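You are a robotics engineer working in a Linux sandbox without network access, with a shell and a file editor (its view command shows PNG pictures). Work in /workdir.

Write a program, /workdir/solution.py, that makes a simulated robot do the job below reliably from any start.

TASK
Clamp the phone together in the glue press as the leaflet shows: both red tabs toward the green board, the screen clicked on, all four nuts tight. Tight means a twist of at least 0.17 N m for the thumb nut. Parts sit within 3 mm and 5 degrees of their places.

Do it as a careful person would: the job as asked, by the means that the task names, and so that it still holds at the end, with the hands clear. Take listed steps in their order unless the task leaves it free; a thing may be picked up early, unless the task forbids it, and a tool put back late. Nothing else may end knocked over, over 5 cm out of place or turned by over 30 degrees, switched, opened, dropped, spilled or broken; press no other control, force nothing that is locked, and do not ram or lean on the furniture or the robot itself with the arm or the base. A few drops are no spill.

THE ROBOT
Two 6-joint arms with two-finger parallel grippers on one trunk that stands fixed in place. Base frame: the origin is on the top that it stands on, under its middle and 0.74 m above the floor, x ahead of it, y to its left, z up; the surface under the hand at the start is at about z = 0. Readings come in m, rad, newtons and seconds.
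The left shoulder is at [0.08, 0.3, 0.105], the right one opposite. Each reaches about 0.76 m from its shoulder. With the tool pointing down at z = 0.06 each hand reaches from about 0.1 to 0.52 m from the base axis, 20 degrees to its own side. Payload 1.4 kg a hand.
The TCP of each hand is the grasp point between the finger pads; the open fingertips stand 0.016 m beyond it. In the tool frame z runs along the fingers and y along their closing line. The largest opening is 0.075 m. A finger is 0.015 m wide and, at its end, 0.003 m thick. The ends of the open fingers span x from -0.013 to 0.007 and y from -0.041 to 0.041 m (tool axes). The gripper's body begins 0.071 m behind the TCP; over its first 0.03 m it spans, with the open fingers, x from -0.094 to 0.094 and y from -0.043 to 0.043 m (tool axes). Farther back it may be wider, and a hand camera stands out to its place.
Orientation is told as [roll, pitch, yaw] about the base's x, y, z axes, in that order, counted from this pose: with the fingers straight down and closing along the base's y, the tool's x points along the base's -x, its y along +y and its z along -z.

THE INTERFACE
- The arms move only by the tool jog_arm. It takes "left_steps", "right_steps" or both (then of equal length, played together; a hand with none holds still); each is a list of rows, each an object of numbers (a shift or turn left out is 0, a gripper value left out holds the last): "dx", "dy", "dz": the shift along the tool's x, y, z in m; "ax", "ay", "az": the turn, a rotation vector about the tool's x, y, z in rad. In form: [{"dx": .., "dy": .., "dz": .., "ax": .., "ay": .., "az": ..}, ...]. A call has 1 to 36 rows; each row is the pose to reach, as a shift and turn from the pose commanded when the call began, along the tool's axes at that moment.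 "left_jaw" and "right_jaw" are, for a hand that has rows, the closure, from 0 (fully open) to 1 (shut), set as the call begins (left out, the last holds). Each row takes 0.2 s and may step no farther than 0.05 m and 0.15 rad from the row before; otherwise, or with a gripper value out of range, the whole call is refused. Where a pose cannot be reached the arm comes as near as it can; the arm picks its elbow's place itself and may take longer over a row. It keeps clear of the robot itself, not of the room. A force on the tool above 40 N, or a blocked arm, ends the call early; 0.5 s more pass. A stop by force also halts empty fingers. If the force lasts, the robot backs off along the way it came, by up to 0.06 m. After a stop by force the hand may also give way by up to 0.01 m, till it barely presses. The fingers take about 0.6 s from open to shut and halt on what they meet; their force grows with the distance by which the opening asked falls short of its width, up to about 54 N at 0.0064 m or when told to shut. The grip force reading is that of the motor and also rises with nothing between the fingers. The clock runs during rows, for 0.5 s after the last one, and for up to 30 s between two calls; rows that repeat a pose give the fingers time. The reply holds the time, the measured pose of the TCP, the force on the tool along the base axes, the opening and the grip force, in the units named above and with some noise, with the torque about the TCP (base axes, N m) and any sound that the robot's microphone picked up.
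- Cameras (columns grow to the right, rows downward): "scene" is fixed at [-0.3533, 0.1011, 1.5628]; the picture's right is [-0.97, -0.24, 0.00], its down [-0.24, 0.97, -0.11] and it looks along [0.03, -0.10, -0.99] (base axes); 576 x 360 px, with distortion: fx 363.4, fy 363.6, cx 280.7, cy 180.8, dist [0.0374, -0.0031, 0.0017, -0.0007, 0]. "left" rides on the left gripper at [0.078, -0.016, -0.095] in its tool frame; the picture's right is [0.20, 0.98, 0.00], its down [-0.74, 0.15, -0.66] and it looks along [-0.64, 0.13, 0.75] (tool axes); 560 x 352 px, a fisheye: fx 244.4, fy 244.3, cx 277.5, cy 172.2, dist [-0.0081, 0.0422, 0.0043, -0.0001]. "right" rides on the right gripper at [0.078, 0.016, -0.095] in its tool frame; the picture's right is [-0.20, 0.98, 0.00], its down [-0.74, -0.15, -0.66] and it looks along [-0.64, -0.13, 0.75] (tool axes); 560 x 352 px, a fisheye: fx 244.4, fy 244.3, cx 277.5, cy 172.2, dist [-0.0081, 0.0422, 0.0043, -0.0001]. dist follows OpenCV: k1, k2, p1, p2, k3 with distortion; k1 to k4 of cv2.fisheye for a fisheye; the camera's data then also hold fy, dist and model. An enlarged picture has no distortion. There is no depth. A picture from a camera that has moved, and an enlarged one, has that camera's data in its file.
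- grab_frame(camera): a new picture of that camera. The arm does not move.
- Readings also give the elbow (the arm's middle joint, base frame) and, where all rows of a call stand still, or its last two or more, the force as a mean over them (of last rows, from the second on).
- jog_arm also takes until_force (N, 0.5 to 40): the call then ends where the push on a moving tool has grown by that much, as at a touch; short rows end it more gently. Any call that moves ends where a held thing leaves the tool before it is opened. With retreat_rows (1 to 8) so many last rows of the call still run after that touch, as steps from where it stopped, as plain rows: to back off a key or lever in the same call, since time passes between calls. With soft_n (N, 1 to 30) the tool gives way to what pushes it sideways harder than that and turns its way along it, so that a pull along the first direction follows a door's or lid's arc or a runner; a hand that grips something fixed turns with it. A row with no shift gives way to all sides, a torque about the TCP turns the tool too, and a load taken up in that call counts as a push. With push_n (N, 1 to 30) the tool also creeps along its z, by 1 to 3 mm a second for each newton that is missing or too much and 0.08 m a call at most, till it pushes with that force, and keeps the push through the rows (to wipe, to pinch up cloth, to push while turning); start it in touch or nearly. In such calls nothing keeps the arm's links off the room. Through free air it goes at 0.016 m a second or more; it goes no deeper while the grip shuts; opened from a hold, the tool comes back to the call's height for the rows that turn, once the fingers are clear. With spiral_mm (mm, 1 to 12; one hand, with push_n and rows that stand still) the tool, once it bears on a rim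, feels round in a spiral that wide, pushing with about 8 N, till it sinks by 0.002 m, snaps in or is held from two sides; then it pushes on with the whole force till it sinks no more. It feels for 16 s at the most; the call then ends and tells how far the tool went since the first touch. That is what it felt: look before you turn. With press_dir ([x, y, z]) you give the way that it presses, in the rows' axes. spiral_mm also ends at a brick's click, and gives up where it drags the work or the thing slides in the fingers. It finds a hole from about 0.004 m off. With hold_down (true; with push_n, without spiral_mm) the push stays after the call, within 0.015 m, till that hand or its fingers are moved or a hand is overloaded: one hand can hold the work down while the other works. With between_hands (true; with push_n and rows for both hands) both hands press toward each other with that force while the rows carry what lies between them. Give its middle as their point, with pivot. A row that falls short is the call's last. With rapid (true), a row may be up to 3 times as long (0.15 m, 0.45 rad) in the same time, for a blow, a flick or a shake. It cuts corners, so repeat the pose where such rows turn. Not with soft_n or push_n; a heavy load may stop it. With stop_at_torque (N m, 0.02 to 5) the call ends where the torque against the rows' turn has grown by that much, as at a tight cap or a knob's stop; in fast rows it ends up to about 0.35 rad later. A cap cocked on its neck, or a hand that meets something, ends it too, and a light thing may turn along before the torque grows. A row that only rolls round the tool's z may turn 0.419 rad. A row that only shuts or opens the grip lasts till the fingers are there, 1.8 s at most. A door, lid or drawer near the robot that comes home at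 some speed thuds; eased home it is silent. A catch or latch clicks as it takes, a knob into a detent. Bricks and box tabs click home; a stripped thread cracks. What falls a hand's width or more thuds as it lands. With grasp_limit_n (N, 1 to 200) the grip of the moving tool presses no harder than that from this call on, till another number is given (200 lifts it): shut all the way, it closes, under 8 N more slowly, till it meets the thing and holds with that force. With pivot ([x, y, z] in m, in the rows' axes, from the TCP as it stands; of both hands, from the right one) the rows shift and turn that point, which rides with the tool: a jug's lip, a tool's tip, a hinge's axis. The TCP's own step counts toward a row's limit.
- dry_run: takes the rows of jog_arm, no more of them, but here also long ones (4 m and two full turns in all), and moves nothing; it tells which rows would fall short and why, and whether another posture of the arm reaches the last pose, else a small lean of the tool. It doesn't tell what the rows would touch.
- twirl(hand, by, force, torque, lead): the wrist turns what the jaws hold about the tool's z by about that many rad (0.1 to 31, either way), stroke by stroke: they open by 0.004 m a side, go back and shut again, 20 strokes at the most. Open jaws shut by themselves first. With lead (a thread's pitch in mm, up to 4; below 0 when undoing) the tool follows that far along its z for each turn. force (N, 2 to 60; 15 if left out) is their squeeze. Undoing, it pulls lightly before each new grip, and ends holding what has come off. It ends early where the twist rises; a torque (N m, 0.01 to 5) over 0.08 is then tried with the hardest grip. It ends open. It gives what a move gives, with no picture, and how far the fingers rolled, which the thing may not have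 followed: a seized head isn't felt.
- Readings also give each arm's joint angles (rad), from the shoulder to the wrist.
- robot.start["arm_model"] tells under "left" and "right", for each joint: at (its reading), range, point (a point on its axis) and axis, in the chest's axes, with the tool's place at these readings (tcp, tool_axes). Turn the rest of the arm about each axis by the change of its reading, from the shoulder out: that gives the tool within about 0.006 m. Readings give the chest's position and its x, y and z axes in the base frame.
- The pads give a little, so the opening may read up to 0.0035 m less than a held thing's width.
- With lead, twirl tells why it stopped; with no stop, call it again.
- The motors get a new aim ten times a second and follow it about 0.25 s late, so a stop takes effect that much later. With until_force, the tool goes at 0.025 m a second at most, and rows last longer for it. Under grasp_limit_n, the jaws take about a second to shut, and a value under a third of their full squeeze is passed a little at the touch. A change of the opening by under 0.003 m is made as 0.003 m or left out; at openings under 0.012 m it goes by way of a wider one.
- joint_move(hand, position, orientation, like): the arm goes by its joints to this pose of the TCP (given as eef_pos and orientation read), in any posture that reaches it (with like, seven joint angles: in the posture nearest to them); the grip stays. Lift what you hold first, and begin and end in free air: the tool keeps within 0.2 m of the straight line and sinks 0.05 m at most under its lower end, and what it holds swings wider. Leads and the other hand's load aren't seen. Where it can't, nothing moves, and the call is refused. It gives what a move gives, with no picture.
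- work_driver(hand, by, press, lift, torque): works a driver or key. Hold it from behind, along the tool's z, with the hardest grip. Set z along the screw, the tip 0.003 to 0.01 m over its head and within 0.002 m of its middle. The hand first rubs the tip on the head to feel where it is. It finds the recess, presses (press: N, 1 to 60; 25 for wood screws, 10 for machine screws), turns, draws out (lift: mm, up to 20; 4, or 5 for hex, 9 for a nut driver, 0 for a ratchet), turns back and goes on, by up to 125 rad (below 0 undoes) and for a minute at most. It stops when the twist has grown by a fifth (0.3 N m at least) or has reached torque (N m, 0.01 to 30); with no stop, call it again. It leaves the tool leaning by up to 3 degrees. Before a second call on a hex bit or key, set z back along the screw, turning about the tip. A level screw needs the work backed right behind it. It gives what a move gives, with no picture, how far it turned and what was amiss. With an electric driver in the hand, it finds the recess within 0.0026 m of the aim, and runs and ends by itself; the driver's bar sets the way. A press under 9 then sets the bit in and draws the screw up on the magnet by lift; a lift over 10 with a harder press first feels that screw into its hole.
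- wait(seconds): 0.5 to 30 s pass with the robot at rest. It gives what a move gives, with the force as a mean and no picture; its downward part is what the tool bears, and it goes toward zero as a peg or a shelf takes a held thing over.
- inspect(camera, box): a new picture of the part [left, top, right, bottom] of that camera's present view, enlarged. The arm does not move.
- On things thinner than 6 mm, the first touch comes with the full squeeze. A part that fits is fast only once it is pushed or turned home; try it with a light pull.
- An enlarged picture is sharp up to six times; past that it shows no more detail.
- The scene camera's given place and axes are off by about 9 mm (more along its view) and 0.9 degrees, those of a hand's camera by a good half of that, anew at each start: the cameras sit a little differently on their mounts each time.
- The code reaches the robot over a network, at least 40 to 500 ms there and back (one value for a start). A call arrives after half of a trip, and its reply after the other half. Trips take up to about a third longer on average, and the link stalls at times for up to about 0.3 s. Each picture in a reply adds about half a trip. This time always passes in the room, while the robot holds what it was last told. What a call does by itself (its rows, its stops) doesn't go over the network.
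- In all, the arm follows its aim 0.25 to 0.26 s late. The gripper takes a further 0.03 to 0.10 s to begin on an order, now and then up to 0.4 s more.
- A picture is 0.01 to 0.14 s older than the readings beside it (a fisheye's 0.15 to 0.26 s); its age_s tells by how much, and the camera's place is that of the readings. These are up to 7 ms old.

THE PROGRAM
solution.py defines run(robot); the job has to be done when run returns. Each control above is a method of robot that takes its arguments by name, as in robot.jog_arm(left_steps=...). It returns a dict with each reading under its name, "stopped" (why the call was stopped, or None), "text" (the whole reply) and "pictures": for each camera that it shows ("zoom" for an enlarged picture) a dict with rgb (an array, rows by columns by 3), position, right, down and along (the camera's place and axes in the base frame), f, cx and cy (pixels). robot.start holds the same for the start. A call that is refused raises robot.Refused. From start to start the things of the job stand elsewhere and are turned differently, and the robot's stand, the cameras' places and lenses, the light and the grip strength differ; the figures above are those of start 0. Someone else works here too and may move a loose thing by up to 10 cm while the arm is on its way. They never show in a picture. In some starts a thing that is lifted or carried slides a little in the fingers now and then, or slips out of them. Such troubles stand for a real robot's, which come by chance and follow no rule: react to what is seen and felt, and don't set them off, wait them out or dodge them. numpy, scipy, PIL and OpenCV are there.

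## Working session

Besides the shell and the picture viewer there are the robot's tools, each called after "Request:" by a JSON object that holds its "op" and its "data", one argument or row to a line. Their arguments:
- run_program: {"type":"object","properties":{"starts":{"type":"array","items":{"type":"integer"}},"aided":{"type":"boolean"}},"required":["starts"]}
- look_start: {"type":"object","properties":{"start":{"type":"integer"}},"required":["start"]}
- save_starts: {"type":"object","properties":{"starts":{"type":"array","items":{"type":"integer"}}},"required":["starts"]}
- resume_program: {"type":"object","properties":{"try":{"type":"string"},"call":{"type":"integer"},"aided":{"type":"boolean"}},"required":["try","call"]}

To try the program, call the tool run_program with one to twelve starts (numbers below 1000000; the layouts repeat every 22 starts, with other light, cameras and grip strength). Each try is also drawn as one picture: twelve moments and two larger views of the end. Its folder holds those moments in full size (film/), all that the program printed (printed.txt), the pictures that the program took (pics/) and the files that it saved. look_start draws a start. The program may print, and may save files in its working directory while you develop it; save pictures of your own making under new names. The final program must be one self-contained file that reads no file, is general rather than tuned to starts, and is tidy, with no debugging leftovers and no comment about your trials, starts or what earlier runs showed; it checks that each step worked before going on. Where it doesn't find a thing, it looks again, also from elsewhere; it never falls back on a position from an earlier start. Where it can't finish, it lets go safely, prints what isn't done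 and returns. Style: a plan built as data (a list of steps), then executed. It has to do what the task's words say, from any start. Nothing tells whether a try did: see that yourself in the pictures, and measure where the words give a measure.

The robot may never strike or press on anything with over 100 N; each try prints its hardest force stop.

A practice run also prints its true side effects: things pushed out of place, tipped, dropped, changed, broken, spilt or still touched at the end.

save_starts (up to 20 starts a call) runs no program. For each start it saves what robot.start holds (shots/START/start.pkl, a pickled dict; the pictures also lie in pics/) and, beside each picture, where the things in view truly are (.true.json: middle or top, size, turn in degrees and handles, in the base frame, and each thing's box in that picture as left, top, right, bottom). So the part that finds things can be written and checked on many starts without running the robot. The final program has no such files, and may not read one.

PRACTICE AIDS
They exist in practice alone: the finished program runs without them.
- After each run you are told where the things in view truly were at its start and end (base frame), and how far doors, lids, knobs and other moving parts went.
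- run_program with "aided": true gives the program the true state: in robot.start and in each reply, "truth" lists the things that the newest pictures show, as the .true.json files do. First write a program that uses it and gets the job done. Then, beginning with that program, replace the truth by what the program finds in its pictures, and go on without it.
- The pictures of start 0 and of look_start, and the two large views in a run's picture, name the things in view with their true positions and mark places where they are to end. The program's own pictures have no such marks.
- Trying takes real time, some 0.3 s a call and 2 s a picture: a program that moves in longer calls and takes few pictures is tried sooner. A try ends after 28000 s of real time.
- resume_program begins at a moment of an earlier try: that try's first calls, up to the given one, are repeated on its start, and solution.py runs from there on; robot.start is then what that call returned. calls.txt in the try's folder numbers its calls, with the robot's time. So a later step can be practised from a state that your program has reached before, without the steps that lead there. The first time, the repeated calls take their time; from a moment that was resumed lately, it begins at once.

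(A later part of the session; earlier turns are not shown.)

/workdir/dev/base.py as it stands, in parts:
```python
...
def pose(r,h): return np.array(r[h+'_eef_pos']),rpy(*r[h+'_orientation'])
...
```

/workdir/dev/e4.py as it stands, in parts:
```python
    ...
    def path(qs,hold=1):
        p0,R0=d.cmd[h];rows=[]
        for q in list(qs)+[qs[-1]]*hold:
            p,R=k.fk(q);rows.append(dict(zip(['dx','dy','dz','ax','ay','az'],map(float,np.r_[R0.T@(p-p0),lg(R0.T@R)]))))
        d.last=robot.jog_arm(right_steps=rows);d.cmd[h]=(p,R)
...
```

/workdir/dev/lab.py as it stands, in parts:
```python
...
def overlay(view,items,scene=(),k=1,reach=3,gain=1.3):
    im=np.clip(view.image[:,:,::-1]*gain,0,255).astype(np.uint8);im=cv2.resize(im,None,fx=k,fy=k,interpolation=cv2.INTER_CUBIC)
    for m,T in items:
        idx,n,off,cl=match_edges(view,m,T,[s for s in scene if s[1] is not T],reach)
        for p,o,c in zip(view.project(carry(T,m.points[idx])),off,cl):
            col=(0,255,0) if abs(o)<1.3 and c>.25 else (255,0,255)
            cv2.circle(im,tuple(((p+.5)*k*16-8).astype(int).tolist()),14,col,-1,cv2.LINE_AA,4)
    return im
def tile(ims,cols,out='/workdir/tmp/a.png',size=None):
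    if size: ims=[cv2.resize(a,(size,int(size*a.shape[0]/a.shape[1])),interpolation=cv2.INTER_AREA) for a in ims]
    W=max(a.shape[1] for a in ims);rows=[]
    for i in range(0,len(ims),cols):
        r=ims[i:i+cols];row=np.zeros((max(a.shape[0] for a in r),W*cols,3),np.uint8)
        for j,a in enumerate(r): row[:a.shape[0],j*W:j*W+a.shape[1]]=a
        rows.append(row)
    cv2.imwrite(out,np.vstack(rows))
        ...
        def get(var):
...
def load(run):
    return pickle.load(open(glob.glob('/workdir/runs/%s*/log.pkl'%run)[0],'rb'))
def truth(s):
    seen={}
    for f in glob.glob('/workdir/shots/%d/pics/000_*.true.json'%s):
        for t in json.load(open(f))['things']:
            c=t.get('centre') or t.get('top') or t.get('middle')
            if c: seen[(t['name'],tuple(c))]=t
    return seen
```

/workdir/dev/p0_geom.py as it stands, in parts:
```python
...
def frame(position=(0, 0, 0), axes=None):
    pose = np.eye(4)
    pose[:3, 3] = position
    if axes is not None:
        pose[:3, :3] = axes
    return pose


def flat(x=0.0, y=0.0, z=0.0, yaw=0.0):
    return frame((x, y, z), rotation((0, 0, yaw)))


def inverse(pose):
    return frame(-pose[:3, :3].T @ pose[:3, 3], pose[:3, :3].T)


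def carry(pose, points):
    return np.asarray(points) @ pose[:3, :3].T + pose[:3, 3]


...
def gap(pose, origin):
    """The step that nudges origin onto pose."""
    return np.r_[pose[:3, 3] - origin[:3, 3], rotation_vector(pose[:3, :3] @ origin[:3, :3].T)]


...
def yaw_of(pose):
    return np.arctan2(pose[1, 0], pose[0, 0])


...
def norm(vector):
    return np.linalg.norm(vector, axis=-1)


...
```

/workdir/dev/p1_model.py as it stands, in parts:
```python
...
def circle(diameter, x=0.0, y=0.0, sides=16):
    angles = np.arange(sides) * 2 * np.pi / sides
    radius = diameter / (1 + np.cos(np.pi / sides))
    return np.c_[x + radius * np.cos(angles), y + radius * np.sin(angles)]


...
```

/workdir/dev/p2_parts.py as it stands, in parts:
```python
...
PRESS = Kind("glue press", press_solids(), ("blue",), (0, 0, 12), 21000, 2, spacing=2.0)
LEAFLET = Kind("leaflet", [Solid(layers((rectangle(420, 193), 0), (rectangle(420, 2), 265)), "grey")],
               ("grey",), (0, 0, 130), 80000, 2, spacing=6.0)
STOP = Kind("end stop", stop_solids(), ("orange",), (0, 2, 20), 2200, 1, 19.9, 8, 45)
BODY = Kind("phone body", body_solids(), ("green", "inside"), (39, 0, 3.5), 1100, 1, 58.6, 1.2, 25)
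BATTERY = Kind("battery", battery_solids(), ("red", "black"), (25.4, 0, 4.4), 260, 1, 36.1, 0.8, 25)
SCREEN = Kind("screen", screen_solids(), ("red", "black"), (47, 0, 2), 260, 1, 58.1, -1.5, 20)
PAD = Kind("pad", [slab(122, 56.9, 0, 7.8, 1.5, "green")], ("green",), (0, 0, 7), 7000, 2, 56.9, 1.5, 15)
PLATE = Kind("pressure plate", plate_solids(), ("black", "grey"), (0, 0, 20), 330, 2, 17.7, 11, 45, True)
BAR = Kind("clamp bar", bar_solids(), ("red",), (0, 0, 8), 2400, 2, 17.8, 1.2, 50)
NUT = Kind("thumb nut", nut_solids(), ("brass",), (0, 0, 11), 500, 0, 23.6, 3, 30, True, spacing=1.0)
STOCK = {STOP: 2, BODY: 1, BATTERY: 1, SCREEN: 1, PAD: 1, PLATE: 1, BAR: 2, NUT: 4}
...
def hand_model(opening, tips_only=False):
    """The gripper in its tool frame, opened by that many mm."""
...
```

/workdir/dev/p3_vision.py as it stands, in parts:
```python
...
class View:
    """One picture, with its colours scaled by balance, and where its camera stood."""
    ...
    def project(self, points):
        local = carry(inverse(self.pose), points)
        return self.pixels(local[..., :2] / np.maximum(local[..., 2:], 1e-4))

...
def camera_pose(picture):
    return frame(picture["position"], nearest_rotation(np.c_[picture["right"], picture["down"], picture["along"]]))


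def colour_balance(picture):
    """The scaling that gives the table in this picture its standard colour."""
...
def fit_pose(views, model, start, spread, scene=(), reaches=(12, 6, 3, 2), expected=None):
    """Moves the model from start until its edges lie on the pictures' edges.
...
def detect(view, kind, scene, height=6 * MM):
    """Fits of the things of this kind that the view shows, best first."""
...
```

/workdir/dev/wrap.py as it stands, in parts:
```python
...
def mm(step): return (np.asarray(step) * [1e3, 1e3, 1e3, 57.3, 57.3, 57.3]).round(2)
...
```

View /workdir/tmp/a.png

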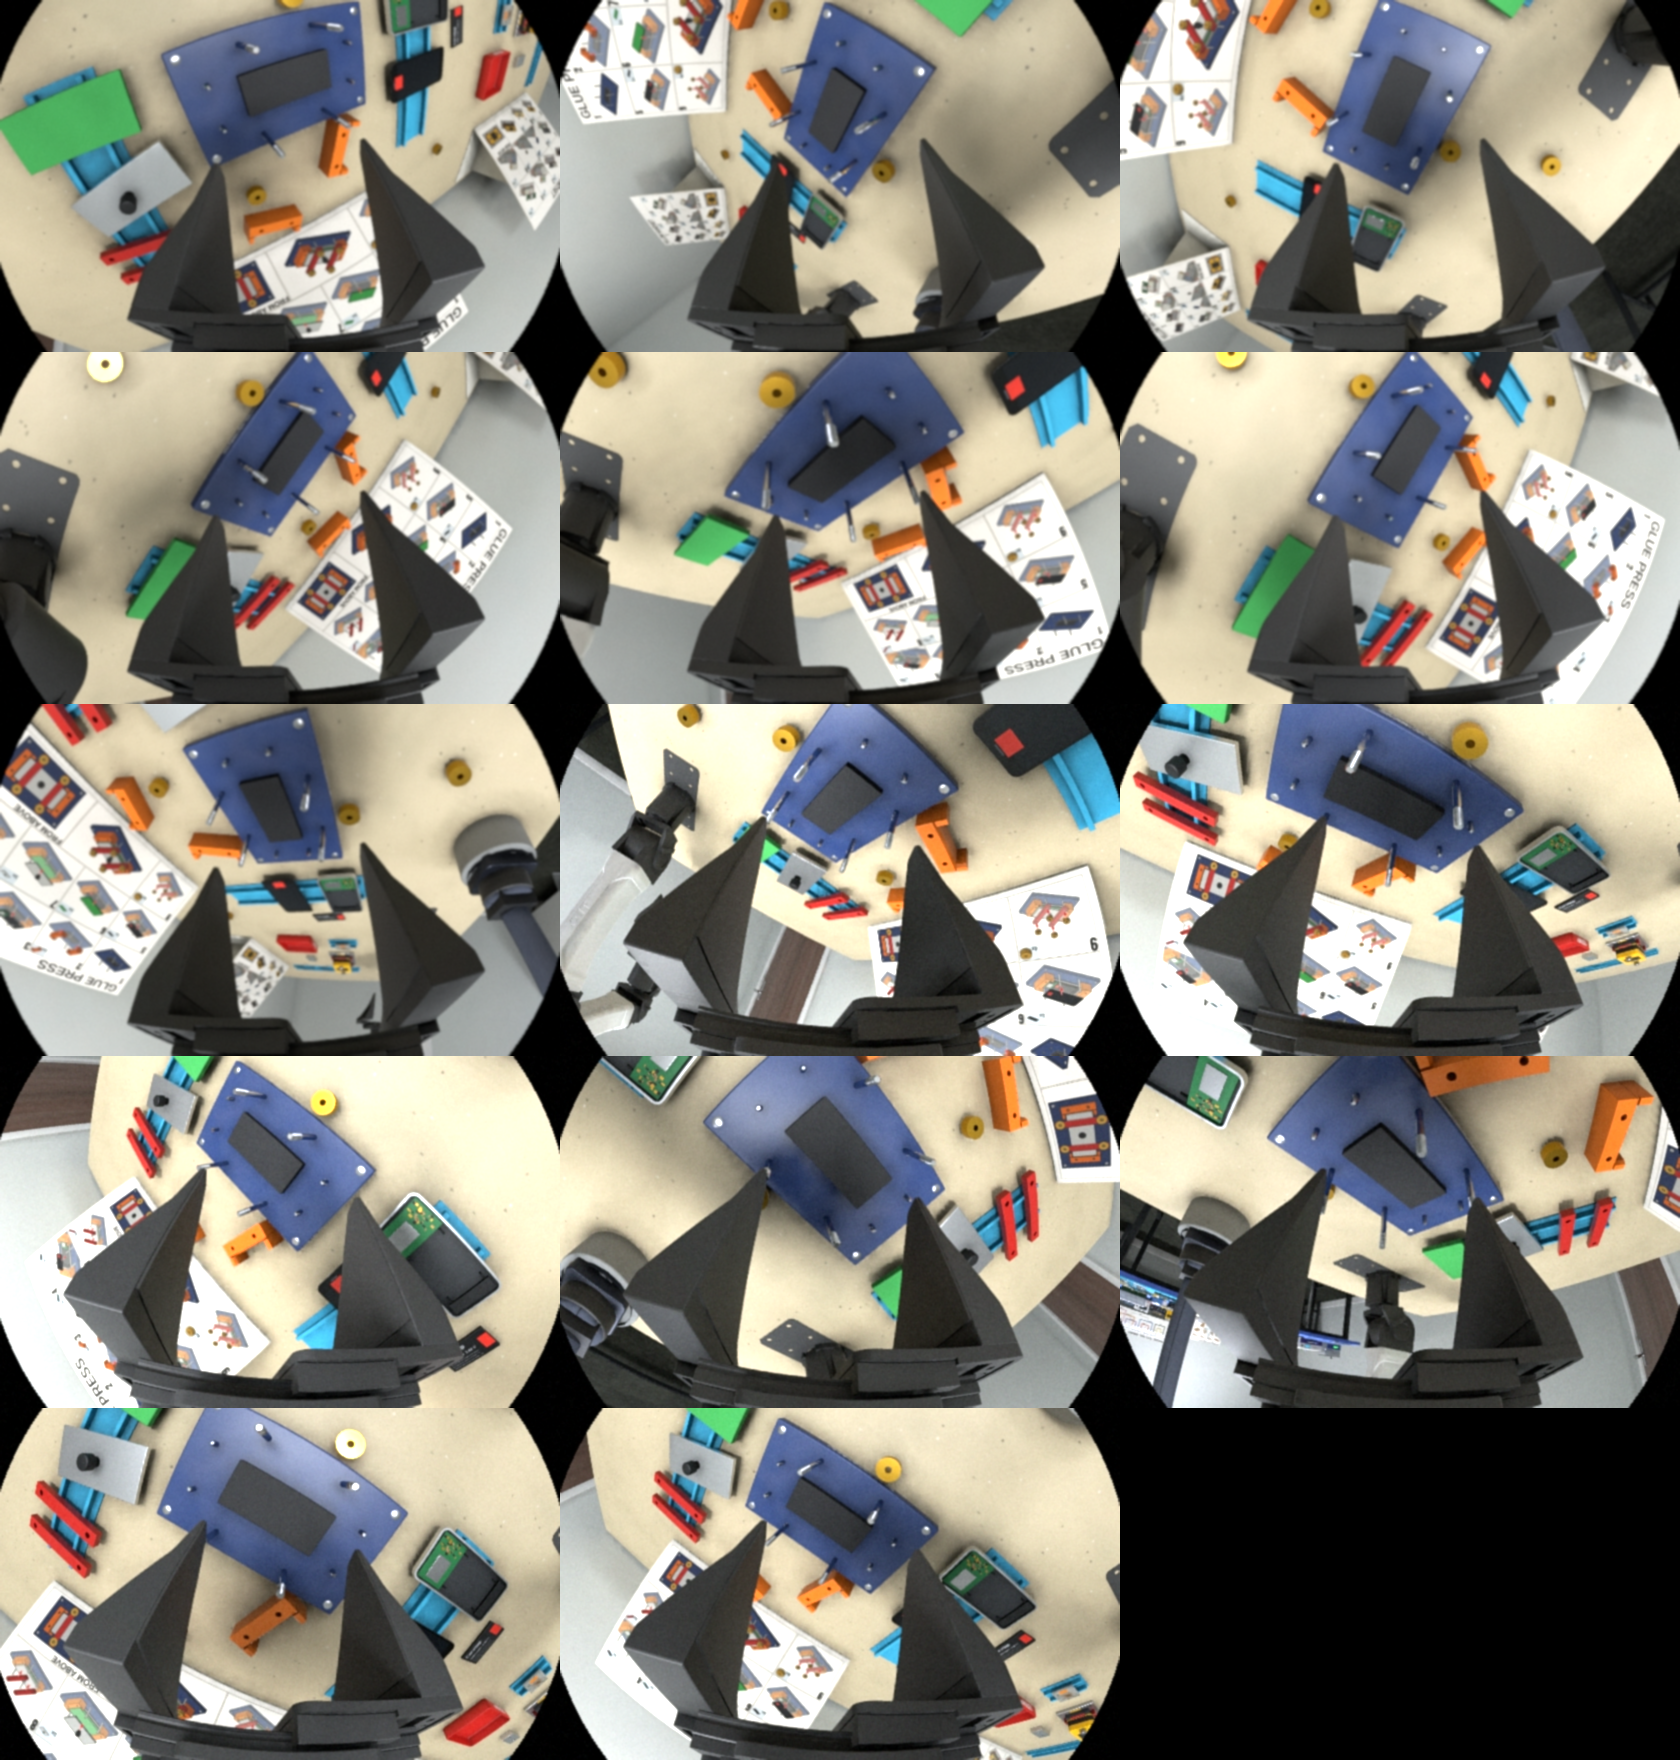

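```bash
cd /workdir && cat >> dev/lab.py <<'EOF'
NAMES={'end stop':STOP,'open phone body':BODY,'slim battery':BATTERY,'replacement screen':SCREEN,'press pad':PAD,'pressure plate':PLATE,'clamp bar':BAR,'thumb nut':NUT}
def true_poses(tr):
    out=[]
    for (name,c),t in tr.items():
        if name in NAMES:
            k=NAMES[name]; yaw=np.radians(t['yaw']+(90 if k in(STOP,BAR) else 0))
            T=flat(*c,yaw)@frame(-k.model.middle); out.append((k,T,t.get('tilt',0)))
    return out
def mkview(image,f,centre,fish,pose):
    v=View.__new__(View); v.image,v.f,v.centre,v.fisheye,v.pose=image,f,centre,fish,pose
    v.size=np.array(image.shape[1::-1]); v.hsv=cv2.cvtColor(image,cv2.COLOR_RGB2HSV); v.shades={}; return v
EOF
cat > tmp/t3.py <<'EOF'
import sys; sys.path.insert(0,'/workdir/dev'); from lab import *; import lab
s=int(sys.argv[1]); V,P=pickle.load(open('/workdir/tmp/sv%d.pkl'%s,'rb')); TP=true_poses(truth(s))
ims=[];res=[]
for i,a in enumerate(V):
    v=mkview(*a[:5]); scene=[(hand_model(75),a[5]),(PRESS.model,P)]; items=[]
    for k in STOCK:
        t0=time.time(); fits=detect(v,k,scene); dt=time.time()-t0
        for f in fits:
            items.append((k.model,f.pose))
            c=[(norm(gap(f.pose,T)[:2]),T) for kk,T,_ in TP if kk is k]; d,T=min(c,key=lambda x:x[0]) if c else (1,np.eye(4))
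            sd=np.sqrt(np.diag(np.linalg.inv(f.information+np.eye(6))))
            res.append((k.name,i,'%-14s v%2d sup %.2f n %3d like %.2f'%(k.name,i,f.support,f.count,f.likeness),lab.mm(gap(f.pose,T)).round(0) if d<.04 else 'NEW %s'%f.pose[:3,3],lab.mm(sd).round(1),'%.2fs'%dt))
    ims.append(overlay(v,items,scene,gain=1.0))
for r in sorted(res,key=lambda r:r[:2]): print(*r[2:])
tile(ims,3)
EOF
time python tmp/t3.py 12
```

```text
battery        v 0 sup 0.88 n 159 like 0.36 [ 7. -3.  2. -3.  0. -2.] [0.6 3.2 1.7 0.5 0.6 1. ] 1.20s
battery        v 7 sup 0.53 n  61 like 0.36 NEW [0.3133 0.0884 0.0078] [1.1 0.4 3.1 3.7 2.  0.6] 0.34s
battery        v 8 sup 0.94 n 169 like 0.41 [ 5. -9.  3. -3.  1. -2.] [1.5 4.4 2.  0.6 0.5 1.2] 0.36s
battery        v 9 sup 0.91 n  41 like 0.49 NEW [0.2941 0.0664 0.0055] [17.1  4.6 40.3 10.8 52.7  6.8] 0.32s
battery        v 9 sup 0.82 n  75 like 0.38 NEW [0.3266 0.0816 0.007 ] [ 9.9  1.5 12.8  2.5  5.2  1.3] 0.32s
battery        v 9 sup 0.62 n  68 like 0.43 NEW [0.3472 0.068  0.0023] [3.3 0.8 3.8 5.4 2.4 0.7] 0.32s
battery        v12 sup 0.98 n 177 like 0.54 [ 6. -4. -0. -2. -1. -3.] [0.2 1.6 1.1 0.4 0.6 0.8] 0.24s
battery        v13 sup 0.96 n 114 like 0.54 [ 5. -7.  3. -3.  1. -1.] [ 3.5 10.4  8.5  1.9  1.8  1.7] 0.41s
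clamp bar      v 0 sup 0.88 n 109 like 0.71 [ -5. -12.  -7.   1.   2.  -2.] [4.  3.8 4.3 2.  2.6 2. ] 0.33s
clamp bar      v 0 sup 0.86 n  61 like 0.69 NEW [ 0.616  -0.2631  0.0037] [103.6  16.7  28.6  20.3  34.5   2.8] 0.33s
clamp bar      v 3 sup 0.88 n 199 like 0.87 [  2. -17.  -6.   0.   7.  -4.] [6.5 3.6 3.6 1.8 1.5 3.2] 0.37s
clamp bar      v 3 sup 0.79 n 146 like 0.79 [  1. -14.  -6.  -2.  -2.  -5.] [5.8 3.3 3.6 1.9 2.7 2.8] 0.37s
clamp bar      v 3 sup 0.62 n 141 like 0.41 NEW [ 0.6149 -0.266   0.0069] [27.6  7.6  9.5  9.2  3.7  0.7] 0.37s
clamp bar      v 4 sup 0.85 n 187 like 0.82 [  5. -24.  -9.   0.   5.  -3.] [11.4 12.5  6.1  1.9  2.4  3.3] 0.33s
clamp bar      v 4 sup 0.80 n 111 like 0.81 [ -0. -17.  -7.   1.  -1.  -2.] [14.4 12.7  8.5  3.6  5.1  7.4] 0.33s
clamp bar      v 4 sup 0.70 n 129 like 0.58 [ 3. 10. -6.  1.  1. -1.] [16.4 18.6 10.2  4.2  6.   7.8] 0.33s
clamp bar      v 4 sup 0.74 n 168 like 0.37 NEW [ 0.6227 -0.3115  0.0072] [21.2 13.4  6.8  4.8  3.8  0.6] 0.33s
clamp bar      v 5 sup 0.87 n 122 like 0.77 [ -3. -11.  -5.  -2.  -2.  -4.] [9.4 3.2 7.7 2.2 5.2 3.1] 0.39s
clamp bar      v 5 sup 0.80 n  97 like 0.77 [  0. -14.  -8.   0.   3.  -3.] [15.6  4.8 10.9  2.4  4.9  3.8] 0.39s
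clamp bar      v 5 sup 0.83 n  76 like 0.59 NEW [ 0.6194 -0.3137  0.0071] [24.5  6.3 12.8  6.4 12.3  1.9] 0.39s
clamp bar      v 5 sup 0.68 n  78 like 0.64 [ -6. -29.  -5.  -1.  -2.  -3.] [42.4 17.  34.8  5.1 24.4  6.7] 0.39s
clamp bar      v 6 sup 0.61 n  60 like 0.50 [ -9.   4.  -0. -10.   3. -19.] [30.3  6.  21.3  8.2 10.5 15. ] 0.75s
clamp bar      v 7 sup 0.89 n 201 like 0.83 [ -3. -21.  -7.  -1.   0.  -3.] [ 4.2 10.4  4.6  1.4  3.4  1.1] 0.30s
clamp bar      v 7 sup 0.85 n 191 like 0.83 [ -4. -21.  -6.  -1.   2.  -3.] [ 8.1 15.4  6.8  2.   3.8  2. ] 0.30s
clamp bar      v 8 sup 0.95 n 214 like 0.71 [ -2. -15.  -5.  -1.   1.  -4.] [2.6 1.6 1.3 0.7 0.8 1.4] 0.84s
clamp bar      v 8 sup 0.95 n 190 like 0.61 [ -3. -12.  -5.  -1.  -2.  -4.] [2.2 1.5 1.3 0.8 1.  1.3] 0.84s
clamp bar      v 8 sup 0.66 n  45 like 0.47 NEW [0.4146 0.4743 0.0052] [ 81.5 234.4  58.9  22.8   3.5  13.7] 0.84s
clamp bar      v 9 sup 0.92 n 208 like 0.71 [ -5. -13.  -5.  -0.  -1.  -3.] [3.8 5.7 3.6 1.1 2.2 1.1] 0.34s
clamp bar      v 9 sup 0.92 n 207 like 0.72 [ -4. -17.  -6.   0.   2.  -2.] [5.7 7.2 4.5 1.3 2.  1.5] 0.34s
clamp bar      v 9 sup 0.72 n 163 like 0.55 [-3.  4. -4. -0. -2. -3.] [6.4 9.  6.  1.9 3.9 1.7] 0.34s
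clamp bar      v 9 sup 0.64 n 145 like 0.57 [-0.  6. -6. -1.  2. -4.] [20.3 23.5 15.9  3.8  7.3  4. ] 0.34s
clamp bar      v10 sup 0.93 n 211 like 0.57 [ -5. -19.  -6.  -2.  -1.  -4.] [1.8 2.9 2.  0.8 1.6 0.6] 0.38s
clamp bar      v10 sup 0.88 n 199 like 0.59 [ -7. -13.  -4.  -1.  -1.  -3.] [1.2 2.5 1.7 0.7 2.  0.4] 0.38s
clamp bar      v11 sup 0.92 n 207 like 0.48 [ -8. -22.  -5.  -1.  -1.  -3.] [0.6 2.8 1.2 0.5 1.9 0.3] 0.19s
clamp bar      v11 sup 0.83 n 187 like 0.54 [ -8. -21.  -5.  -1.  -0.  -3.] [0.3 3.7 1.6 0.5 2.2 0.3] 0.19s
clamp bar      v12 sup 0.99 n 224 like 0.68 [ -5. -14.  -6.  -1.   2.  -3.] [1.6 1.8 1.6 0.7 1.2 0.6] 0.30s
clamp bar      v12 sup 1.00 n 225 like 0.62 [ -7. -10.  -4.  -0.   1.  -3.] [1.  1.5 1.4 0.6 1.3 0.4] 0.30s
clamp bar      v12 sup 0.69 n 155 like 0.55 [-3.  0. -6. -1.  1. -3.] [3.6 3.7 3.5 1.6 2.4 1.3] 0.30s
clamp bar      v12 sup 0.74 n 167 like 0.50 [-3.  5. -5. -1. -2. -3.] [2.1 2.6 2.6 1.2 3.1 0.7] 0.30s
clamp bar      v12 sup 0.60 n 114 like 0.41 NEW [ 0.3696 -0.3607  0.0065] [11.  13.5 13.2  5.5 16.8  4.1] 0.30s
clamp bar      v13 sup 0.97 n 219 like 0.75 [ -3. -13.  -4.  -1.  -1.  -3.] [3.1 2.8 2.6 1.1 1.7 1.2] 0.56s
clamp bar      v13 sup 0.93 n 210 like 0.76 [ -1. -16.  -6.  -1.   2.  -4.] [4.2 3.3 3.  1.3 1.5 1.7] 0.56s
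clamp bar      v13 sup 0.85 n  62 like 0.64 NEW [ 0.6056 -0.3191  0.0084] [93.7 47.8 33.2 13.4 18.9  4.1] 0.56s
clamp bar      v13 sup 0.81 n  52 like 0.62 NEW [ 0.6308 -0.3319  0.0016] [130.7  65.4  44.   12.8  30.3   6.7] 0.56s
end stop       v 0 sup 1.00 n 183 like 0.69 [-1. -6. -1.  1. -1. -2.] [0.9 0.6 1.  1.  0.6 0.6] 1.58s
end stop       v 0 sup 0.95 n 212 like 0.71 [-5. -9. -0.  0. -0. -2.] [1.  0.2 0.8 0.8 1.3 0.8] 1.58s
end stop       v 0 sup 0.83 n  86 like 0.39 NEW [ 0.5966 -0.2355  0.0062] [11.6  1.3  6.4  2.2  8.8  0.6] 1.58s
end stop       v 1 sup 0.90 n 151 like 0.70 [-1. -6. -1. -0. -1. -4.] [1.4 1.2 1.2 1.5 1.  1.1] 0.61s
end stop       v 1 sup 0.86 n  84 like 0.57 [ -9. -11.   3.   1.  -2.  -1.] [2.8 1.5 2.  1.2 2.  1.3] 0.61s
end stop       v 2 sup 0.99 n 108 like 0.61 [-6. -9. -0.  1. -2. -1.] [1.7 0.5 2.2 0.9 1.2 0.6] 0.58s
end stop       v 2 sup 0.97 n 199 like 0.62 [-1. -6. -2.  1.  0. -2.] [0.6 0.4 0.9 0.8 0.6 0.4] 0.58s
end stop       v 3 sup 0.89 n 202 like 0.78 [ -5. -10.   0.   2.   5.  -1.] [2.  0.4 1.  1.2 2.  1.2] 1.53s
end stop       v 3 sup 0.89 n 140 like 0.54 [-2. -7.  0.  1.  0. -1.] [2.6 0.6 1.8 1.3 0.7 0.6] 1.53s
end stop       v 4 sup 0.98 n 142 like 0.67 [ 2. -6. -4.  2. -1. -2.] [1.8 0.5 1.1 0.7 0.4 0.2] 0.93s
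end stop       v 4 sup 0.85 n 141 like 0.69 [-15.  -1.   5.   0.   5.  -5.] [3.9 2.5 1.9 1.2 2.9 1.8] 0.93s
end stop       v 5 sup 0.93 n 185 like 0.68 [ -5. -10.   0.  -0.  -1.  -3.] [1.5 0.3 1.1 0.9 1.9 1. ] 0.86s
end stop       v 5 sup 0.98 n 164 like 0.60 [-0. -7. -1.  0. -0. -2.] [1.5 0.7 1.3 1.1 0.7 0.7] 0.86s
end stop       v 6 sup 0.96 n 153 like 0.63 [-1. -6.  0.  1.  0. -1.] [2.  1.6 1.6 1.7 0.8 1. ] 1.17s
end stop       v 6 sup 0.95 n 204 like 0.61 [-3. -7. -1.  0.  0. -2.] [1.1 0.4 0.8 0.5 1.  0.5] 1.17s
end stop       v 7 sup 0.94 n 153 like 0.58 [-3. -6. -0. -1.  1. -2.] [1.1 0.8 1.1 0.6 0.5 0.3] 0.89s
end stop       v 7 sup 0.57 n  52 like 0.35 [ -33.    9.    5.   -1.   -2. -129.] [6.4 8.4 5.8 1.6 2.  0.6] 0.89s
end stop       v 8 sup 0.95 n 146 like 0.77 [-2. -7. -0.  0.  0. -2.] [1.6 0.6 1.  1.1 0.7 0.7] 1.64s
end stop       v 9 sup 0.97 n 182 like 0.88 [-3. -7.  1.  0.  1. -2.] [1.7 0.5 1.6 0.8 0.6 0.2] 0.54s
end stop       v10 sup 0.98 n 176 like 0.70 [ -5. -10.  -1.  -0.  -0.  -2.] [0.5 0.4 0.6 0.5 0.8 0.5] 0.61s
end stop       v11 sup 1.00 n  96 like 0.84 [-2. -7. -0. -1.  1. -2.] [0.4 1.  0.7 1.9 1.  0.5] 0.44s
end stop       v11 sup 0.79 n 144 like 0.51 [-5. -7.  0. -4. -0. -5.] [0.2 0.6 0.5 0.4 0.7 0.3] 0.44s
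end stop       v12 sup 0.99 n 189 like 0.74 [-2. -7. -0.  0.  0. -1.] [0.7 0.2 0.9 0.6 0.6 0.3] 0.55s
end stop       v13 sup 0.97 n 165 like 0.67 [-3. -8.  2.  0.  1. -1.] [2.2 0.3 1.8 0.8 0.7 0.4] 0.69s
end stop       v13 sup 0.76 n  53 like 0.53 [  5.  15.   8.  -3.   1. -85.] [15.6  2.8 25.5  8.5 24.1  2.8] 0.69s
pad            v 0 sup 0.90 n 200 like 0.73 [ -9.  -2.  -4.   2.   2. 177.] [0.1 0.2 0.4 0.3 0.6 0.1] 0.12s
pad            v 4 sup 0.89 n 218 like 0.70 [ -6. -12.  -6.   1.   1. 176.] [0.4 1.7 0.9 0.3 0.4 0.3] 0.25s
pad            v 5 sup 0.88 n 101 like 0.88 [ -9.  -3.  -4.   3.   3. 177.] [1.6 3.4 9.3 4.4 7.5 1.9] 0.12s
pad            v 7 sup 0.70 n  55 like 0.54 [ -1.  36.  -7.   0.   3. 179.] [ 4.7 19.2 15.7  4.8 55.   2.7] 0.18s
pad            v 9 sup 0.60 n  48 like 0.51 [ -1.  36.  -4.  -5.  -4. 180.] [32.3 36.5 70.5 48.  54.5 28.4] 0.12s
pad            v10 sup 0.66 n  60 like 0.55 [ -5.  33.  -8.  -3.  -5. 177.] [ 72.5 213.1 217.4  53.   55.6   9.1] 0.14s
pad            v11 sup 0.99 n 136 like 0.87 [-17. -14.  -5.   0.   2. 178.] [2.6 4.1 2.2 0.5 0.8 0.5] 0.16s
pad            v11 sup 0.76 n  85 like 0.61 [ 19.  11.  -6.  -1.  -2. -91.] [29.6 41.2 22.5  6.9  2.1  5.5] 0.16s
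phone body     v 0 sup 0.59 n 169 like 0.53 [ 4.  6. -5.  2.  0. -0.] [ 4.1 16.6 12.2  2.6  1.3  1. ] 0.65s
phone body     v 1 sup 0.88 n 456 like 0.51 [ 5. 10. -6.  0.  1. -2.] [0.4 2.2 1.2 0.3 0.6 0.2] 0.68s
phone body     v 2 sup 0.68 n 309 like 0.81 [ 4.  4. -4.  1.  0. -2.] [0.2 1.4 1.3 0.4 0.8 0.3] 0.80s
phone body     v 2 sup 0.53 n 233 like 0.45 NEW [0.2238 0.0326 0.0056] [0.2 1.5 1.9 0.9 1.  0.3] 0.80s
phone body     v 6 sup 0.88 n 458 like 0.50 [ 5. 10. -6.  0.  1. -2.] [0.3 2.2 1.1 0.3 0.6 0.2] 0.51s
phone body     v 7 sup 0.51 n 173 like 0.45 NEW [ 0.265  -0.2973  0.0041] [ 0.9 18.   8.7  1.2  0.8  1.4] 0.75s
phone body     v 8 sup 0.67 n 367 like 0.46 [ 5.  4. -4.  1.  1. -2.] [0.4 1.  0.6 0.2 0.3 0.2] 0.87s
phone body     v 9 sup 0.83 n 283 like 0.55 [ 3. -3.  0. -2. -1. -2.] [0.2 0.4 1.2 0.8 0.8 0.1] 0.82s
phone body     v10 sup 1.00 n 178 like 0.45 [ 3.  0. -3.  2. -1. -2.] [0.8 1.8 2.1 1.9 1.5 0.6] 0.70s
phone body     v10 sup 0.70 n 101 like 0.46 NEW [ 0.2355 -0.2884  0.0061] [ 5.6 17.9 13.9  4.3  3.1  1. ] 0.70s
phone body     v10 sup 0.51 n  78 like 0.46 NEW [ 0.1582 -0.2769  0.0035] [ 39.8 132.4 107.8  25.4   1.5   4.6] 0.70s
phone body     v11 sup 0.77 n 204 like 0.39 [ 1. -2. -2.  0. -2. -2.] [0.5 0.2 0.4 0.4 0.2 0.2] 0.29s
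phone body     v12 sup 0.71 n 385 like 0.76 [ 3. -2. -0. -0. -0. -2.] [0.1 0.3 0.4 0.2 0.4 0.1] 0.63s
phone body     v13 sup 0.67 n 316 like 0.66 [ 5. -1. -3. -0. -1. -2.] [0.5 1.  1.3 0.4 0.6 0.2] 0.61s
pressure plate v 0 sup 0.97 n 274 like 0.81 [ -9.  -5.  -3.  -2.  -0. 178.] [0.4 0.3 0.6 0.3 0.4 0.2] 0.71s
pressure plate v 7 sup 0.97 n 279 like 0.78 [ -9.  -4.  -2.  -1.   2. 178.] [0.4 1.9 0.9 0.3 0.7 0.2] 0.66s
pressure plate v 8 sup 0.98 n 206 like 0.51 [ -7.  -7.  -3.  -1.   0. 178.] [0.5 0.5 0.5 0.2 0.2 0.2] 1.41s
pressure plate v 9 sup 0.92 n 264 like 0.64 [-10.  -1.   0.  -1.   2. 178.] [0.8 1.6 1.2 0.2 0.5 0.2] 0.79s
pressure plate v 9 sup 0.69 n  37 like 0.38 NEW [ 0.2471 -0.0517  0.0067] [ 4.2  0.8  3.4  4.6 14.7  0.8] 0.79s
pressure plate v12 sup 1.00 n 284 like 0.73 [ -8.  -7.  -4.   0.   1. 178.] [0.2 0.4 0.4 0.2 0.3 0.1] 0.82s
pressure plate v13 sup 0.92 n 264 like 0.68 [-12.  -1.   3.  -1.   1. 178.] [0.9 1.1 1.1 0.3 0.4 0.2] 0.74s
screen         v 6 sup 0.82 n 217 like 0.43 [ 8.  6. -5.  1. -1. -1.] [1.9 4.6 2.5 0.6 0.9 0.6] 0.97s
screen         v 7 sup 1.00 n 120 like 0.81 [ 4. -4. -3.  0. -1. -1.] [0.4 0.1 1.  0.6 0.8 0.3] 0.41s
screen         v 9 sup 1.00 n  65 like 0.91 [ 9. -3. -7.  1. -0. -2.] [ 9.   1.5 12.8  2.6  4.1  1.1] 0.43s
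screen         v13 sup 0.71 n  46 like 0.46 NEW [0.2379 0.5646 0.0068] [22.7 77.6 28.6  3.8  2.4  4.8] 0.68s
thumb nut      v 0 sup 1.00 n 108 like 0.92 [-6. -7. -1.  2.  4. 79.] [ 3.1  0.5  2.9  2.9  2.9 10.4] 0.04s
thumb nut      v 1 sup 1.00 n 105 like 0.79 NEW [ 0.1837 -0.0701  0.001 ] [0.5 2.2 2.2 2.8 2.7 9.5] 0.04s
thumb nut      v 1 sup 0.87 n  65 like 0.44 [-14. -11.   7.  -1.  -5.  79.] [8.6 3.7 7.  3.7 5.9 9.5] 0.04s
thumb nut      v 2 sup 0.99 n  95 like 0.81 NEW [ 0.1846 -0.0686  0.0009] [1.  1.2 3.3 4.4 3.9 8.3] 0.06s
thumb nut      v 2 sup 0.99 n 107 like 0.50 NEW [ 0.0702 -0.1114  0.0015] [1.5 0.6 2.1 2.6 3.2 7.5] 0.06s
thumb nut      v 2 sup 0.97 n  69 like 0.47 [-7. -7.  2.  3.  2. 79.] [2.8 0.6 4.2 2.8 3.7 9.6] 0.06s
thumb nut      v 3 sup 0.94 n 101 like 0.72 NEW [ 0.1842 -0.0686  0.001 ] [0.9 0.5 1.4 2.3 3.  6.5] 0.04s
thumb nut      v 3 sup 0.94 n 101 like 0.71 [-9. -7.  1.  7.  6. 79.] [ 8.1  1.5  5.1  3.5  3.1 16.3] 0.04s
thumb nut      v 4 sup 0.91 n  98 like 0.77 NEW [ 0.1834 -0.0683 -0.0004] [0.3 0.6 1.  2.2 1.5 4.6] 0.04s
thumb nut      v 4 sup 0.86 n  93 like 0.49 [-13.   1.   5.  -0.  -1.  79.] [ 5.9  4.3  3.8  3.2  2.8 14.2] 0.04s
thumb nut      v 4 sup 0.79 n  31 like 0.38 NEW [ 0.0709 -0.1075  0.0042] [4.1 7.2 8.4 6.9 3.6 5.3] 0.04s
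thumb nut      v 5 sup 1.00 n 108 like 0.75 [-6. -8.  1.  3.  4. 79.] [ 4.3  0.5  3.5  3.2  2.9 13.9] 0.06s
thumb nut      v 5 sup 0.89 n  96 like 0.52 NEW [ 0.1829 -0.0701  0.0021] [0.5 0.9 1.7 3.4 2.3 6.3] 0.06s
thumb nut      v 5 sup 0.78 n  28 like 0.46 NEW [0.6423 0.5495 0.0075] [137.2 185.6  56.3  14.7  11.7  33.9] 0.06s
thumb nut      v 6 sup 0.98 n 103 like 0.77 NEW [ 0.1842 -0.0684 -0.0005] [0.5 2.3 2.2 2.5 2.5 8.9] 0.07s
thumb nut      v 6 sup 0.89 n  96 like 0.56 [-6. -7.  1.  0.  0. 79.] [2.7 1.2 2.2 2.5 2.7 9.6] 0.07s
thumb nut      v 6 sup 0.78 n  84 like 0.39 NEW [ 0.0699 -0.1115 -0.0001] [0.8 1.2 1.5 1.8 1.6 5.5] 0.07s
thumb nut      v 7 sup 0.94 n  98 like 0.74 NEW [ 0.1845 -0.0673  0.0002] [0.6 1.4 1.5 2.1 2.1 6.8] 0.04s
thumb nut      v 7 sup 0.83 n  90 like 0.74 [-9. -0.  3.  3.  1. 79.] [ 4.   6.   4.2  2.8  3.1 16.4] 0.04s
thumb nut      v 7 sup 0.93 n  76 like 0.50 NEW [ 0.0723 -0.1076  0.0026] [2.2 2.9 2.5 2.  1.6 7.6] 0.04s
thumb nut      v 8 sup 0.94 n 101 like 0.77 NEW [ 0.1838 -0.0689 -0.    ] [0.3 0.4 0.8 1.9 1.5 5.1] 0.04s
thumb nut      v 8 sup 0.92 n  46 like 0.43 [-17.  -5.   6.  -2.  -3.  79.] [18.2  4.  11.1  4.8  7.3 16.4] 0.04s
thumb nut      v 9 sup 0.75 n  81 like 0.69 NEW [ 0.1832 -0.0665  0.0034] [0.4 1.1 1.9 3.9 2.1 6. ] 0.02s
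thumb nut      v10 sup 0.82 n  89 like 0.65 [-6. -6.  2. -1. -1. 79.] [1.3 1.4 1.8 3.  2.9 7.7] 0.02s
thumb nut      v11 sup 0.94 n 101 like 0.75 [-5. -7. -0.  1. -1. 79.] [0.3 1.4 1.1 1.6 1.5 6.1] 0.02s
thumb nut      v13 sup 1.00 n  88 like 0.90 NEW [ 0.1875 -0.0688 -0.0008] [0.5 0.4 2.6 2.3 2.2 6.6] 0.02s
real	0m52.135s
user	1m12.622s
sys	0m0.252s
```

```bash
cd /workdir && cat > tmp/t4.py <<'EOF'
import sys; sys.path.insert(0,'/workdir/dev'); from lab import *; import lab
ims=[]
for s in range(20):
    st=pickle.load(open('shots/%d/start.pkl'%s,'rb')); tr=truth(s)
    pic=st['pictures']['scene']; v=View(pic,camera_pose(pic),colour_balance(pic))
    f=detect(v,PRESS,(),0)[0]; P=f.pose; yaw=yaw_of(P); P=flat(*P[:2,3],0,yaw if np.sin(yaw)<0 else yaw+np.pi)
    L=[(c,t['yaw']) for (n,c),t in tr.items() if n=='leaflet']
    print(s,P[:2,3],round(np.degrees(yaw_of(P))),L,[carry(inverse(P),c)[:2] for c,_ in L],[(n,c) for (n,c) in tr if 'press' in n and 'pad' not in n and 'plate' not in n])
    c=v.project(np.array([.4,0,0])).astype(int); im=overlay(v,[],k=2,gain=1.1)
    im=cv2.copyMakeBorder(im,200,200,200,200,cv2.BORDER_CONSTANT)
    for p in v.project(carry(P@flat(y=.33),LEAFLET.model.corners)): cv2.circle(im,tuple((p*2+201).astype(int).tolist()),2,(0,0,255),-1)
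    ims.append(im[c[1]*2+30:c[1]*2+370,c[0]*2+30:c[0]*2+370])
tile(ims,5)
EOF
python tmp/t4.py
```

```text
0 [ 0.2956 -0.0969] -91 [] [] []
1 [ 0.2933 -0.0837] -88 [] [] []
2 [ 0.2884 -0.0706] -90 [] [] []
3 [0.2869 0.1074] -89 [((0.608, 0.129, 0.133), -91.0)] [array([-0.0178,  0.3214])] []
4 [0.269  0.1076] -89 [((0.608, 0.12, 0.133), -92.0)] [array([-0.0081,  0.3391])] []
5 [ 0.2591 -0.0476] -91 [((0.603, -0.108, 0.133), -89.0)] [array([0.0523, 0.3453])] []
6 [0.2758 0.0434] -91 [((0.614, 0.06, 0.133), -90.0)] [array([-0.0222,  0.3378])] []
7 [0.3094 0.1784] -135 [((0.573, -0.064, 0.133), -135.0)] [array([-0.0148,  0.3578])] []
8 [ 0.2805 -0.053 ] -90 [] [] []
9 [0.2932 0.035 ] -91 [] [] []
10 [ 0.247  -0.0235] -90 [] [] []
11 [0.2711 0.0205] -91 [] [] []
12 [ 0.3046 -0.0772] -92 [((0.599, -0.122, 0.133), -88.0)] [array([0.0335, 0.2959])] []
13 [0.2645 0.0365] -90 [] [] []
14 [0.2616 0.0169] -89 [] [] []
15 [0.2338 0.0786] -95 [((0.614, 0.11, 0.133), -90.0)] [array([-0.0647,  0.376 ])] []
16 [0.2698 0.0142] -92 [] [] []
17 [ 0.297 -0.003] -90 [((0.581, 0.067, 0.133), -89.0)] [array([-0.0698,  0.2841])] []
18 [ 0.2547 -0.0987] -89 [] [] []
19 [0.254 0.21 ] -90 [((0.614, 0.21, 0.133), -90.0)] [array([-0.0012,  0.36  ])] []
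```

View /workdir/tmp/a.png

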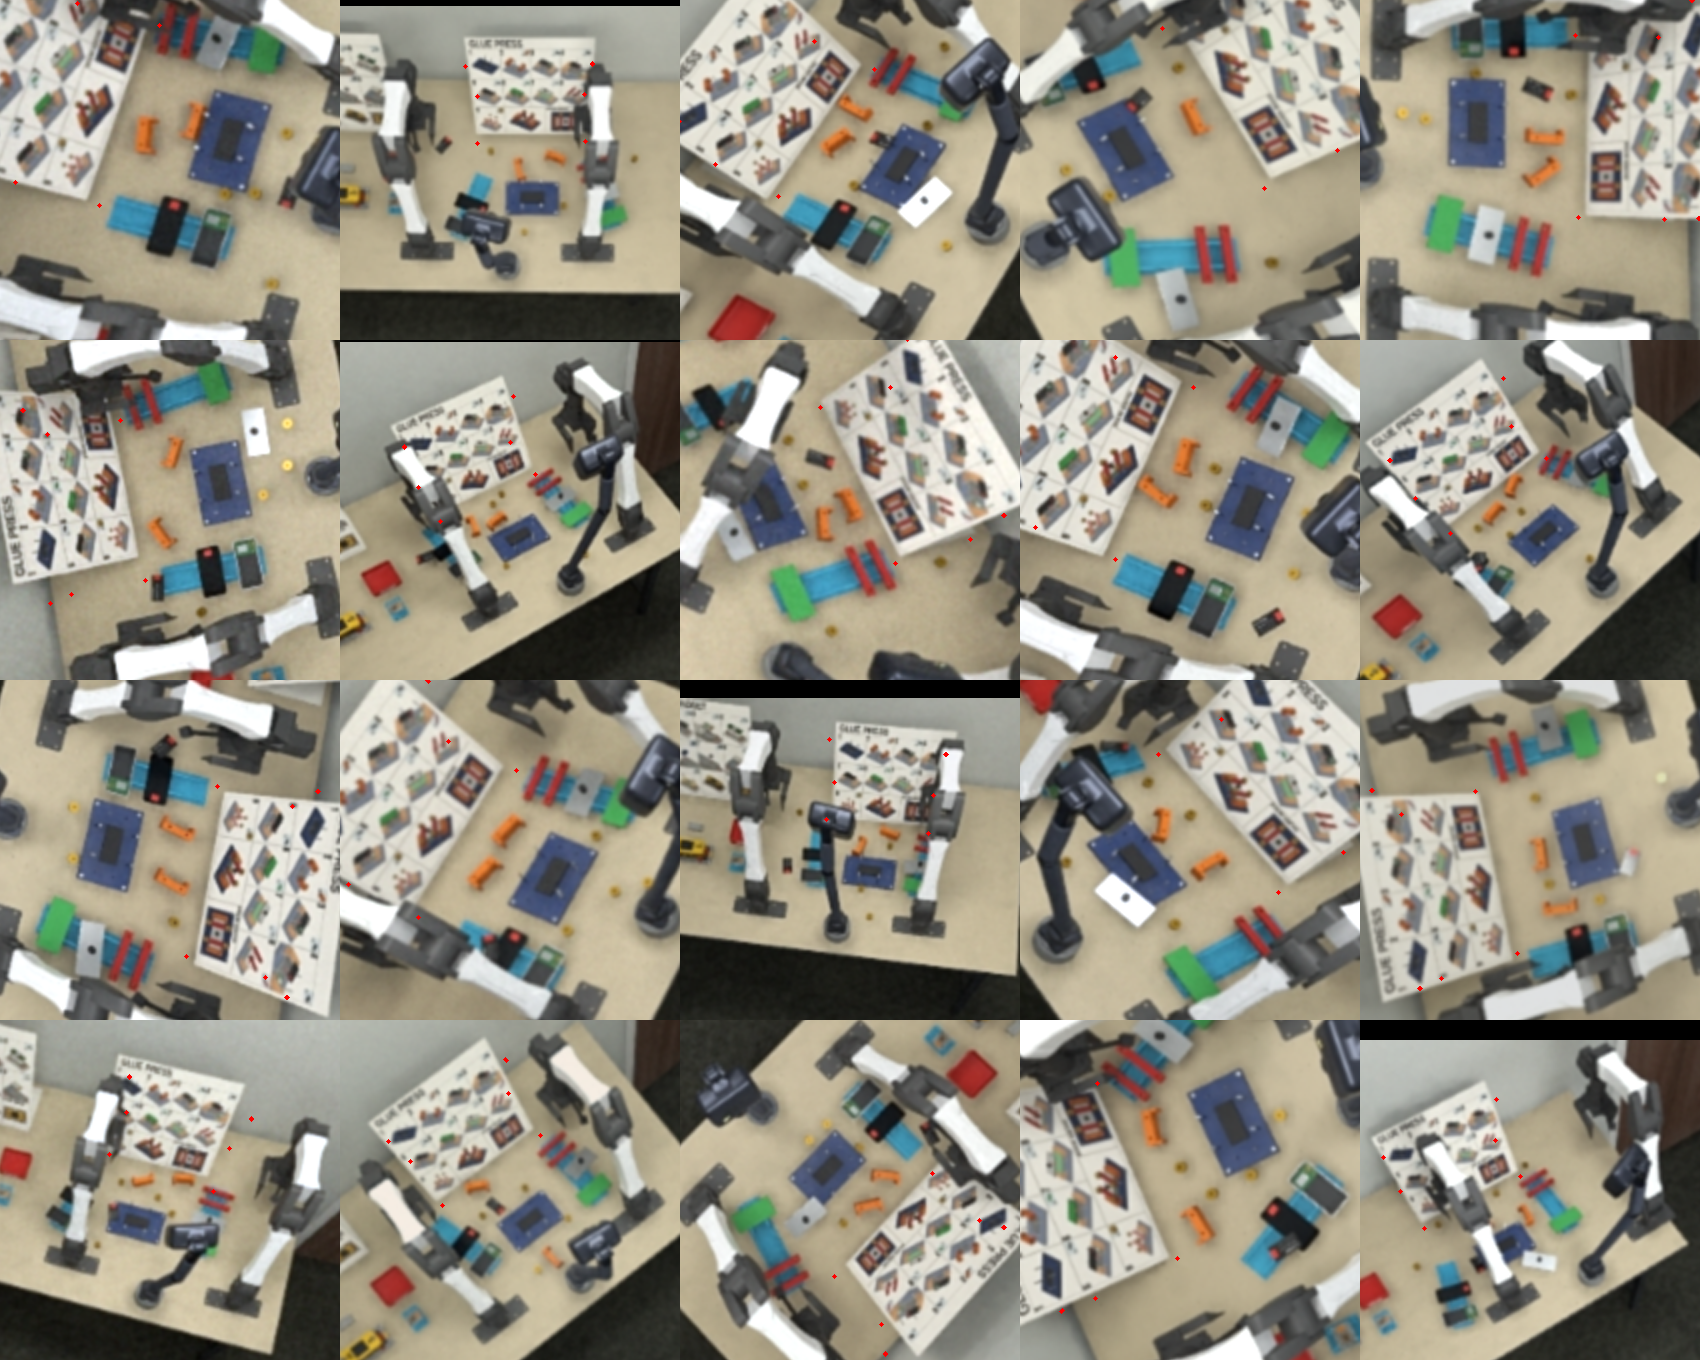

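```bash
cd /workdir && cat > tmp/t4.py <<'EOF'
import sys; sys.path.insert(0,'/workdir/dev'); from lab import *; import lab
ims=[]
for s in range(20):
    st=pickle.load(open('shots/%d/start.pkl'%s,'rb')); tr=truth(s)
    pic=st['pictures']['scene']; v=View(pic,camera_pose(pic),colour_balance(pic))
    f=detect(v,PRESS,(),0)[0]; P=f.pose; yaw=yaw_of(P); P=flat(*P[:2,3],0,yaw if np.sin(yaw)<0 else yaw+np.pi)
    t0=time.time()
    fits=[fit_pose([v],LEAFLET.model,P@flat(x,y),[.04,.04,.004,.003,.003,.06],(),(8,5,3,2)) for x in(-.06,-.03,0,.03,.06) for y in(.28,.31,.34,.37)]
    b=max(fits,key=lambda f:f.count); L=b.pose
    print(s,b.count,round(b.support,2),lab.mm(gap(inverse(P)@L,np.eye(4))),sorted(f.count for f in fits)[::-1][:8],round(time.time()-t0,2))
    c=v.project(np.array([.5,0,0.05])).astype(int); im=overlay(v,[(LEAFLET.model,L)],k=2,gain=1.0)
    im=cv2.copyMakeBorder(im,200,200,200,200,cv2.BORDER_CONSTANT)
    ims.append(im[c[1]*2+30:c[1]*2+370,c[0]*2+30:c[0]*2+370])
tile(ims,5)
EOF
python tmp/t4.py
```

```text
0 170 0.64 [  5.68 311.12   1.05  -0.02   0.01   2.53] [170, 169, 169, 164, 164, 164, 164, 134] 0.2
1 167 0.71 [  1.9  361.75   1.62  -0.03   0.04  -1.72] [167, 166, 166, 166, 166, 166, 165, 155] 0.21
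2 176 0.66 [-67.57 357.91  -0.24  -0.04  -0.03   1.82] [176, 172, 169, 168, 168, 167, 166, 158] 0.22
3 151 0.65 [ -9.71 356.56   1.41  -0.05   0.02  -1.48] [151, 151, 151, 151, 134, 133, 128, 128] 0.22
4 183 0.69 [ -3.26 355.54  -3.25   0.02   0.16  -2.11] [183, 182, 179, 177, 176, 148, 146, 138] 0.23
5 160 0.7 [ 58.44 347.15  -0.53   0.03  -0.07   1.9 ] [160, 160, 159, 159, 158, 158, 146, 145] 0.22
6 182 0.69 [-27.52 277.32   3.33  -0.     0.01  -0.26] [182, 180, 180, 179, 178, 176, 175, 174] 0.24
7 181 0.68 [-15.51 341.73   2.41  -0.11   0.03   0.82] [181, 181, 180, 180, 180, 179, 179, 178] 0.23
8 180 0.77 [ -4.32 358.09   2.55  -0.11  -0.05   0.16] [180, 179, 179, 179, 178, 177, 138, 130] 0.22
9 206 0.78 [-14.9  360.5    3.03   0.04   0.03   0.67] [206, 206, 205, 205, 204, 204, 204, 191] 0.21
10 180 0.77 [ 12.45 351.23  -2.33   0.01  -0.02  -0.04] [180, 179, 179, 179, 179, 179, 157, 139] 0.22
11 196 0.74 [-10.32 360.7   -2.91   0.05  -0.05   1.02] [196, 195, 194, 193, 192, 191, 147, 144] 0.23
12 152 0.65 [ 28.38 270.55  -3.21   0.01   0.    -2.01] [152, 150, 149, 148, 147, 147, 146, 146] 0.22
13 182 0.69 [ -6.12 360.61  -4.23   0.02   0.04   0.98] [182, 178, 177, 177, 177, 176, 154, 153] 0.19
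14 181 0.77 [ -7.29 339.05   0.87  -0.01   0.01  -0.72] [181, 166, 166, 166, 166, 166, 165, 165] 0.18
15 152 0.65 [-57.09 266.9   -2.28   0.01  -0.04   5.6 ] [152, 151, 149, 149, 149, 148, 147, 134] 0.18
16 188 0.8 [-13.03 357.5    0.12  -0.04  -0.02   1.54] [188, 188, 188, 188, 188, 188, 187, 187] 0.16
17 179 0.76 [-54.35 327.12   0.71  -0.03  -0.03   2.14] [179, 178, 176, 175, 166, 166, 161, 161] 0.14
18 196 0.74 [ 10.11 324.36   0.01   0.04  -0.17  -1.28] [196, 195, 195, 194, 194, 193, 178, 167] 0.15
19 215 0.81 [  1.55 357.72  -5.05   0.04  -0.11  -1.05] [215, 214, 214, 214, 214, 213, 213, 213] 0.15
```

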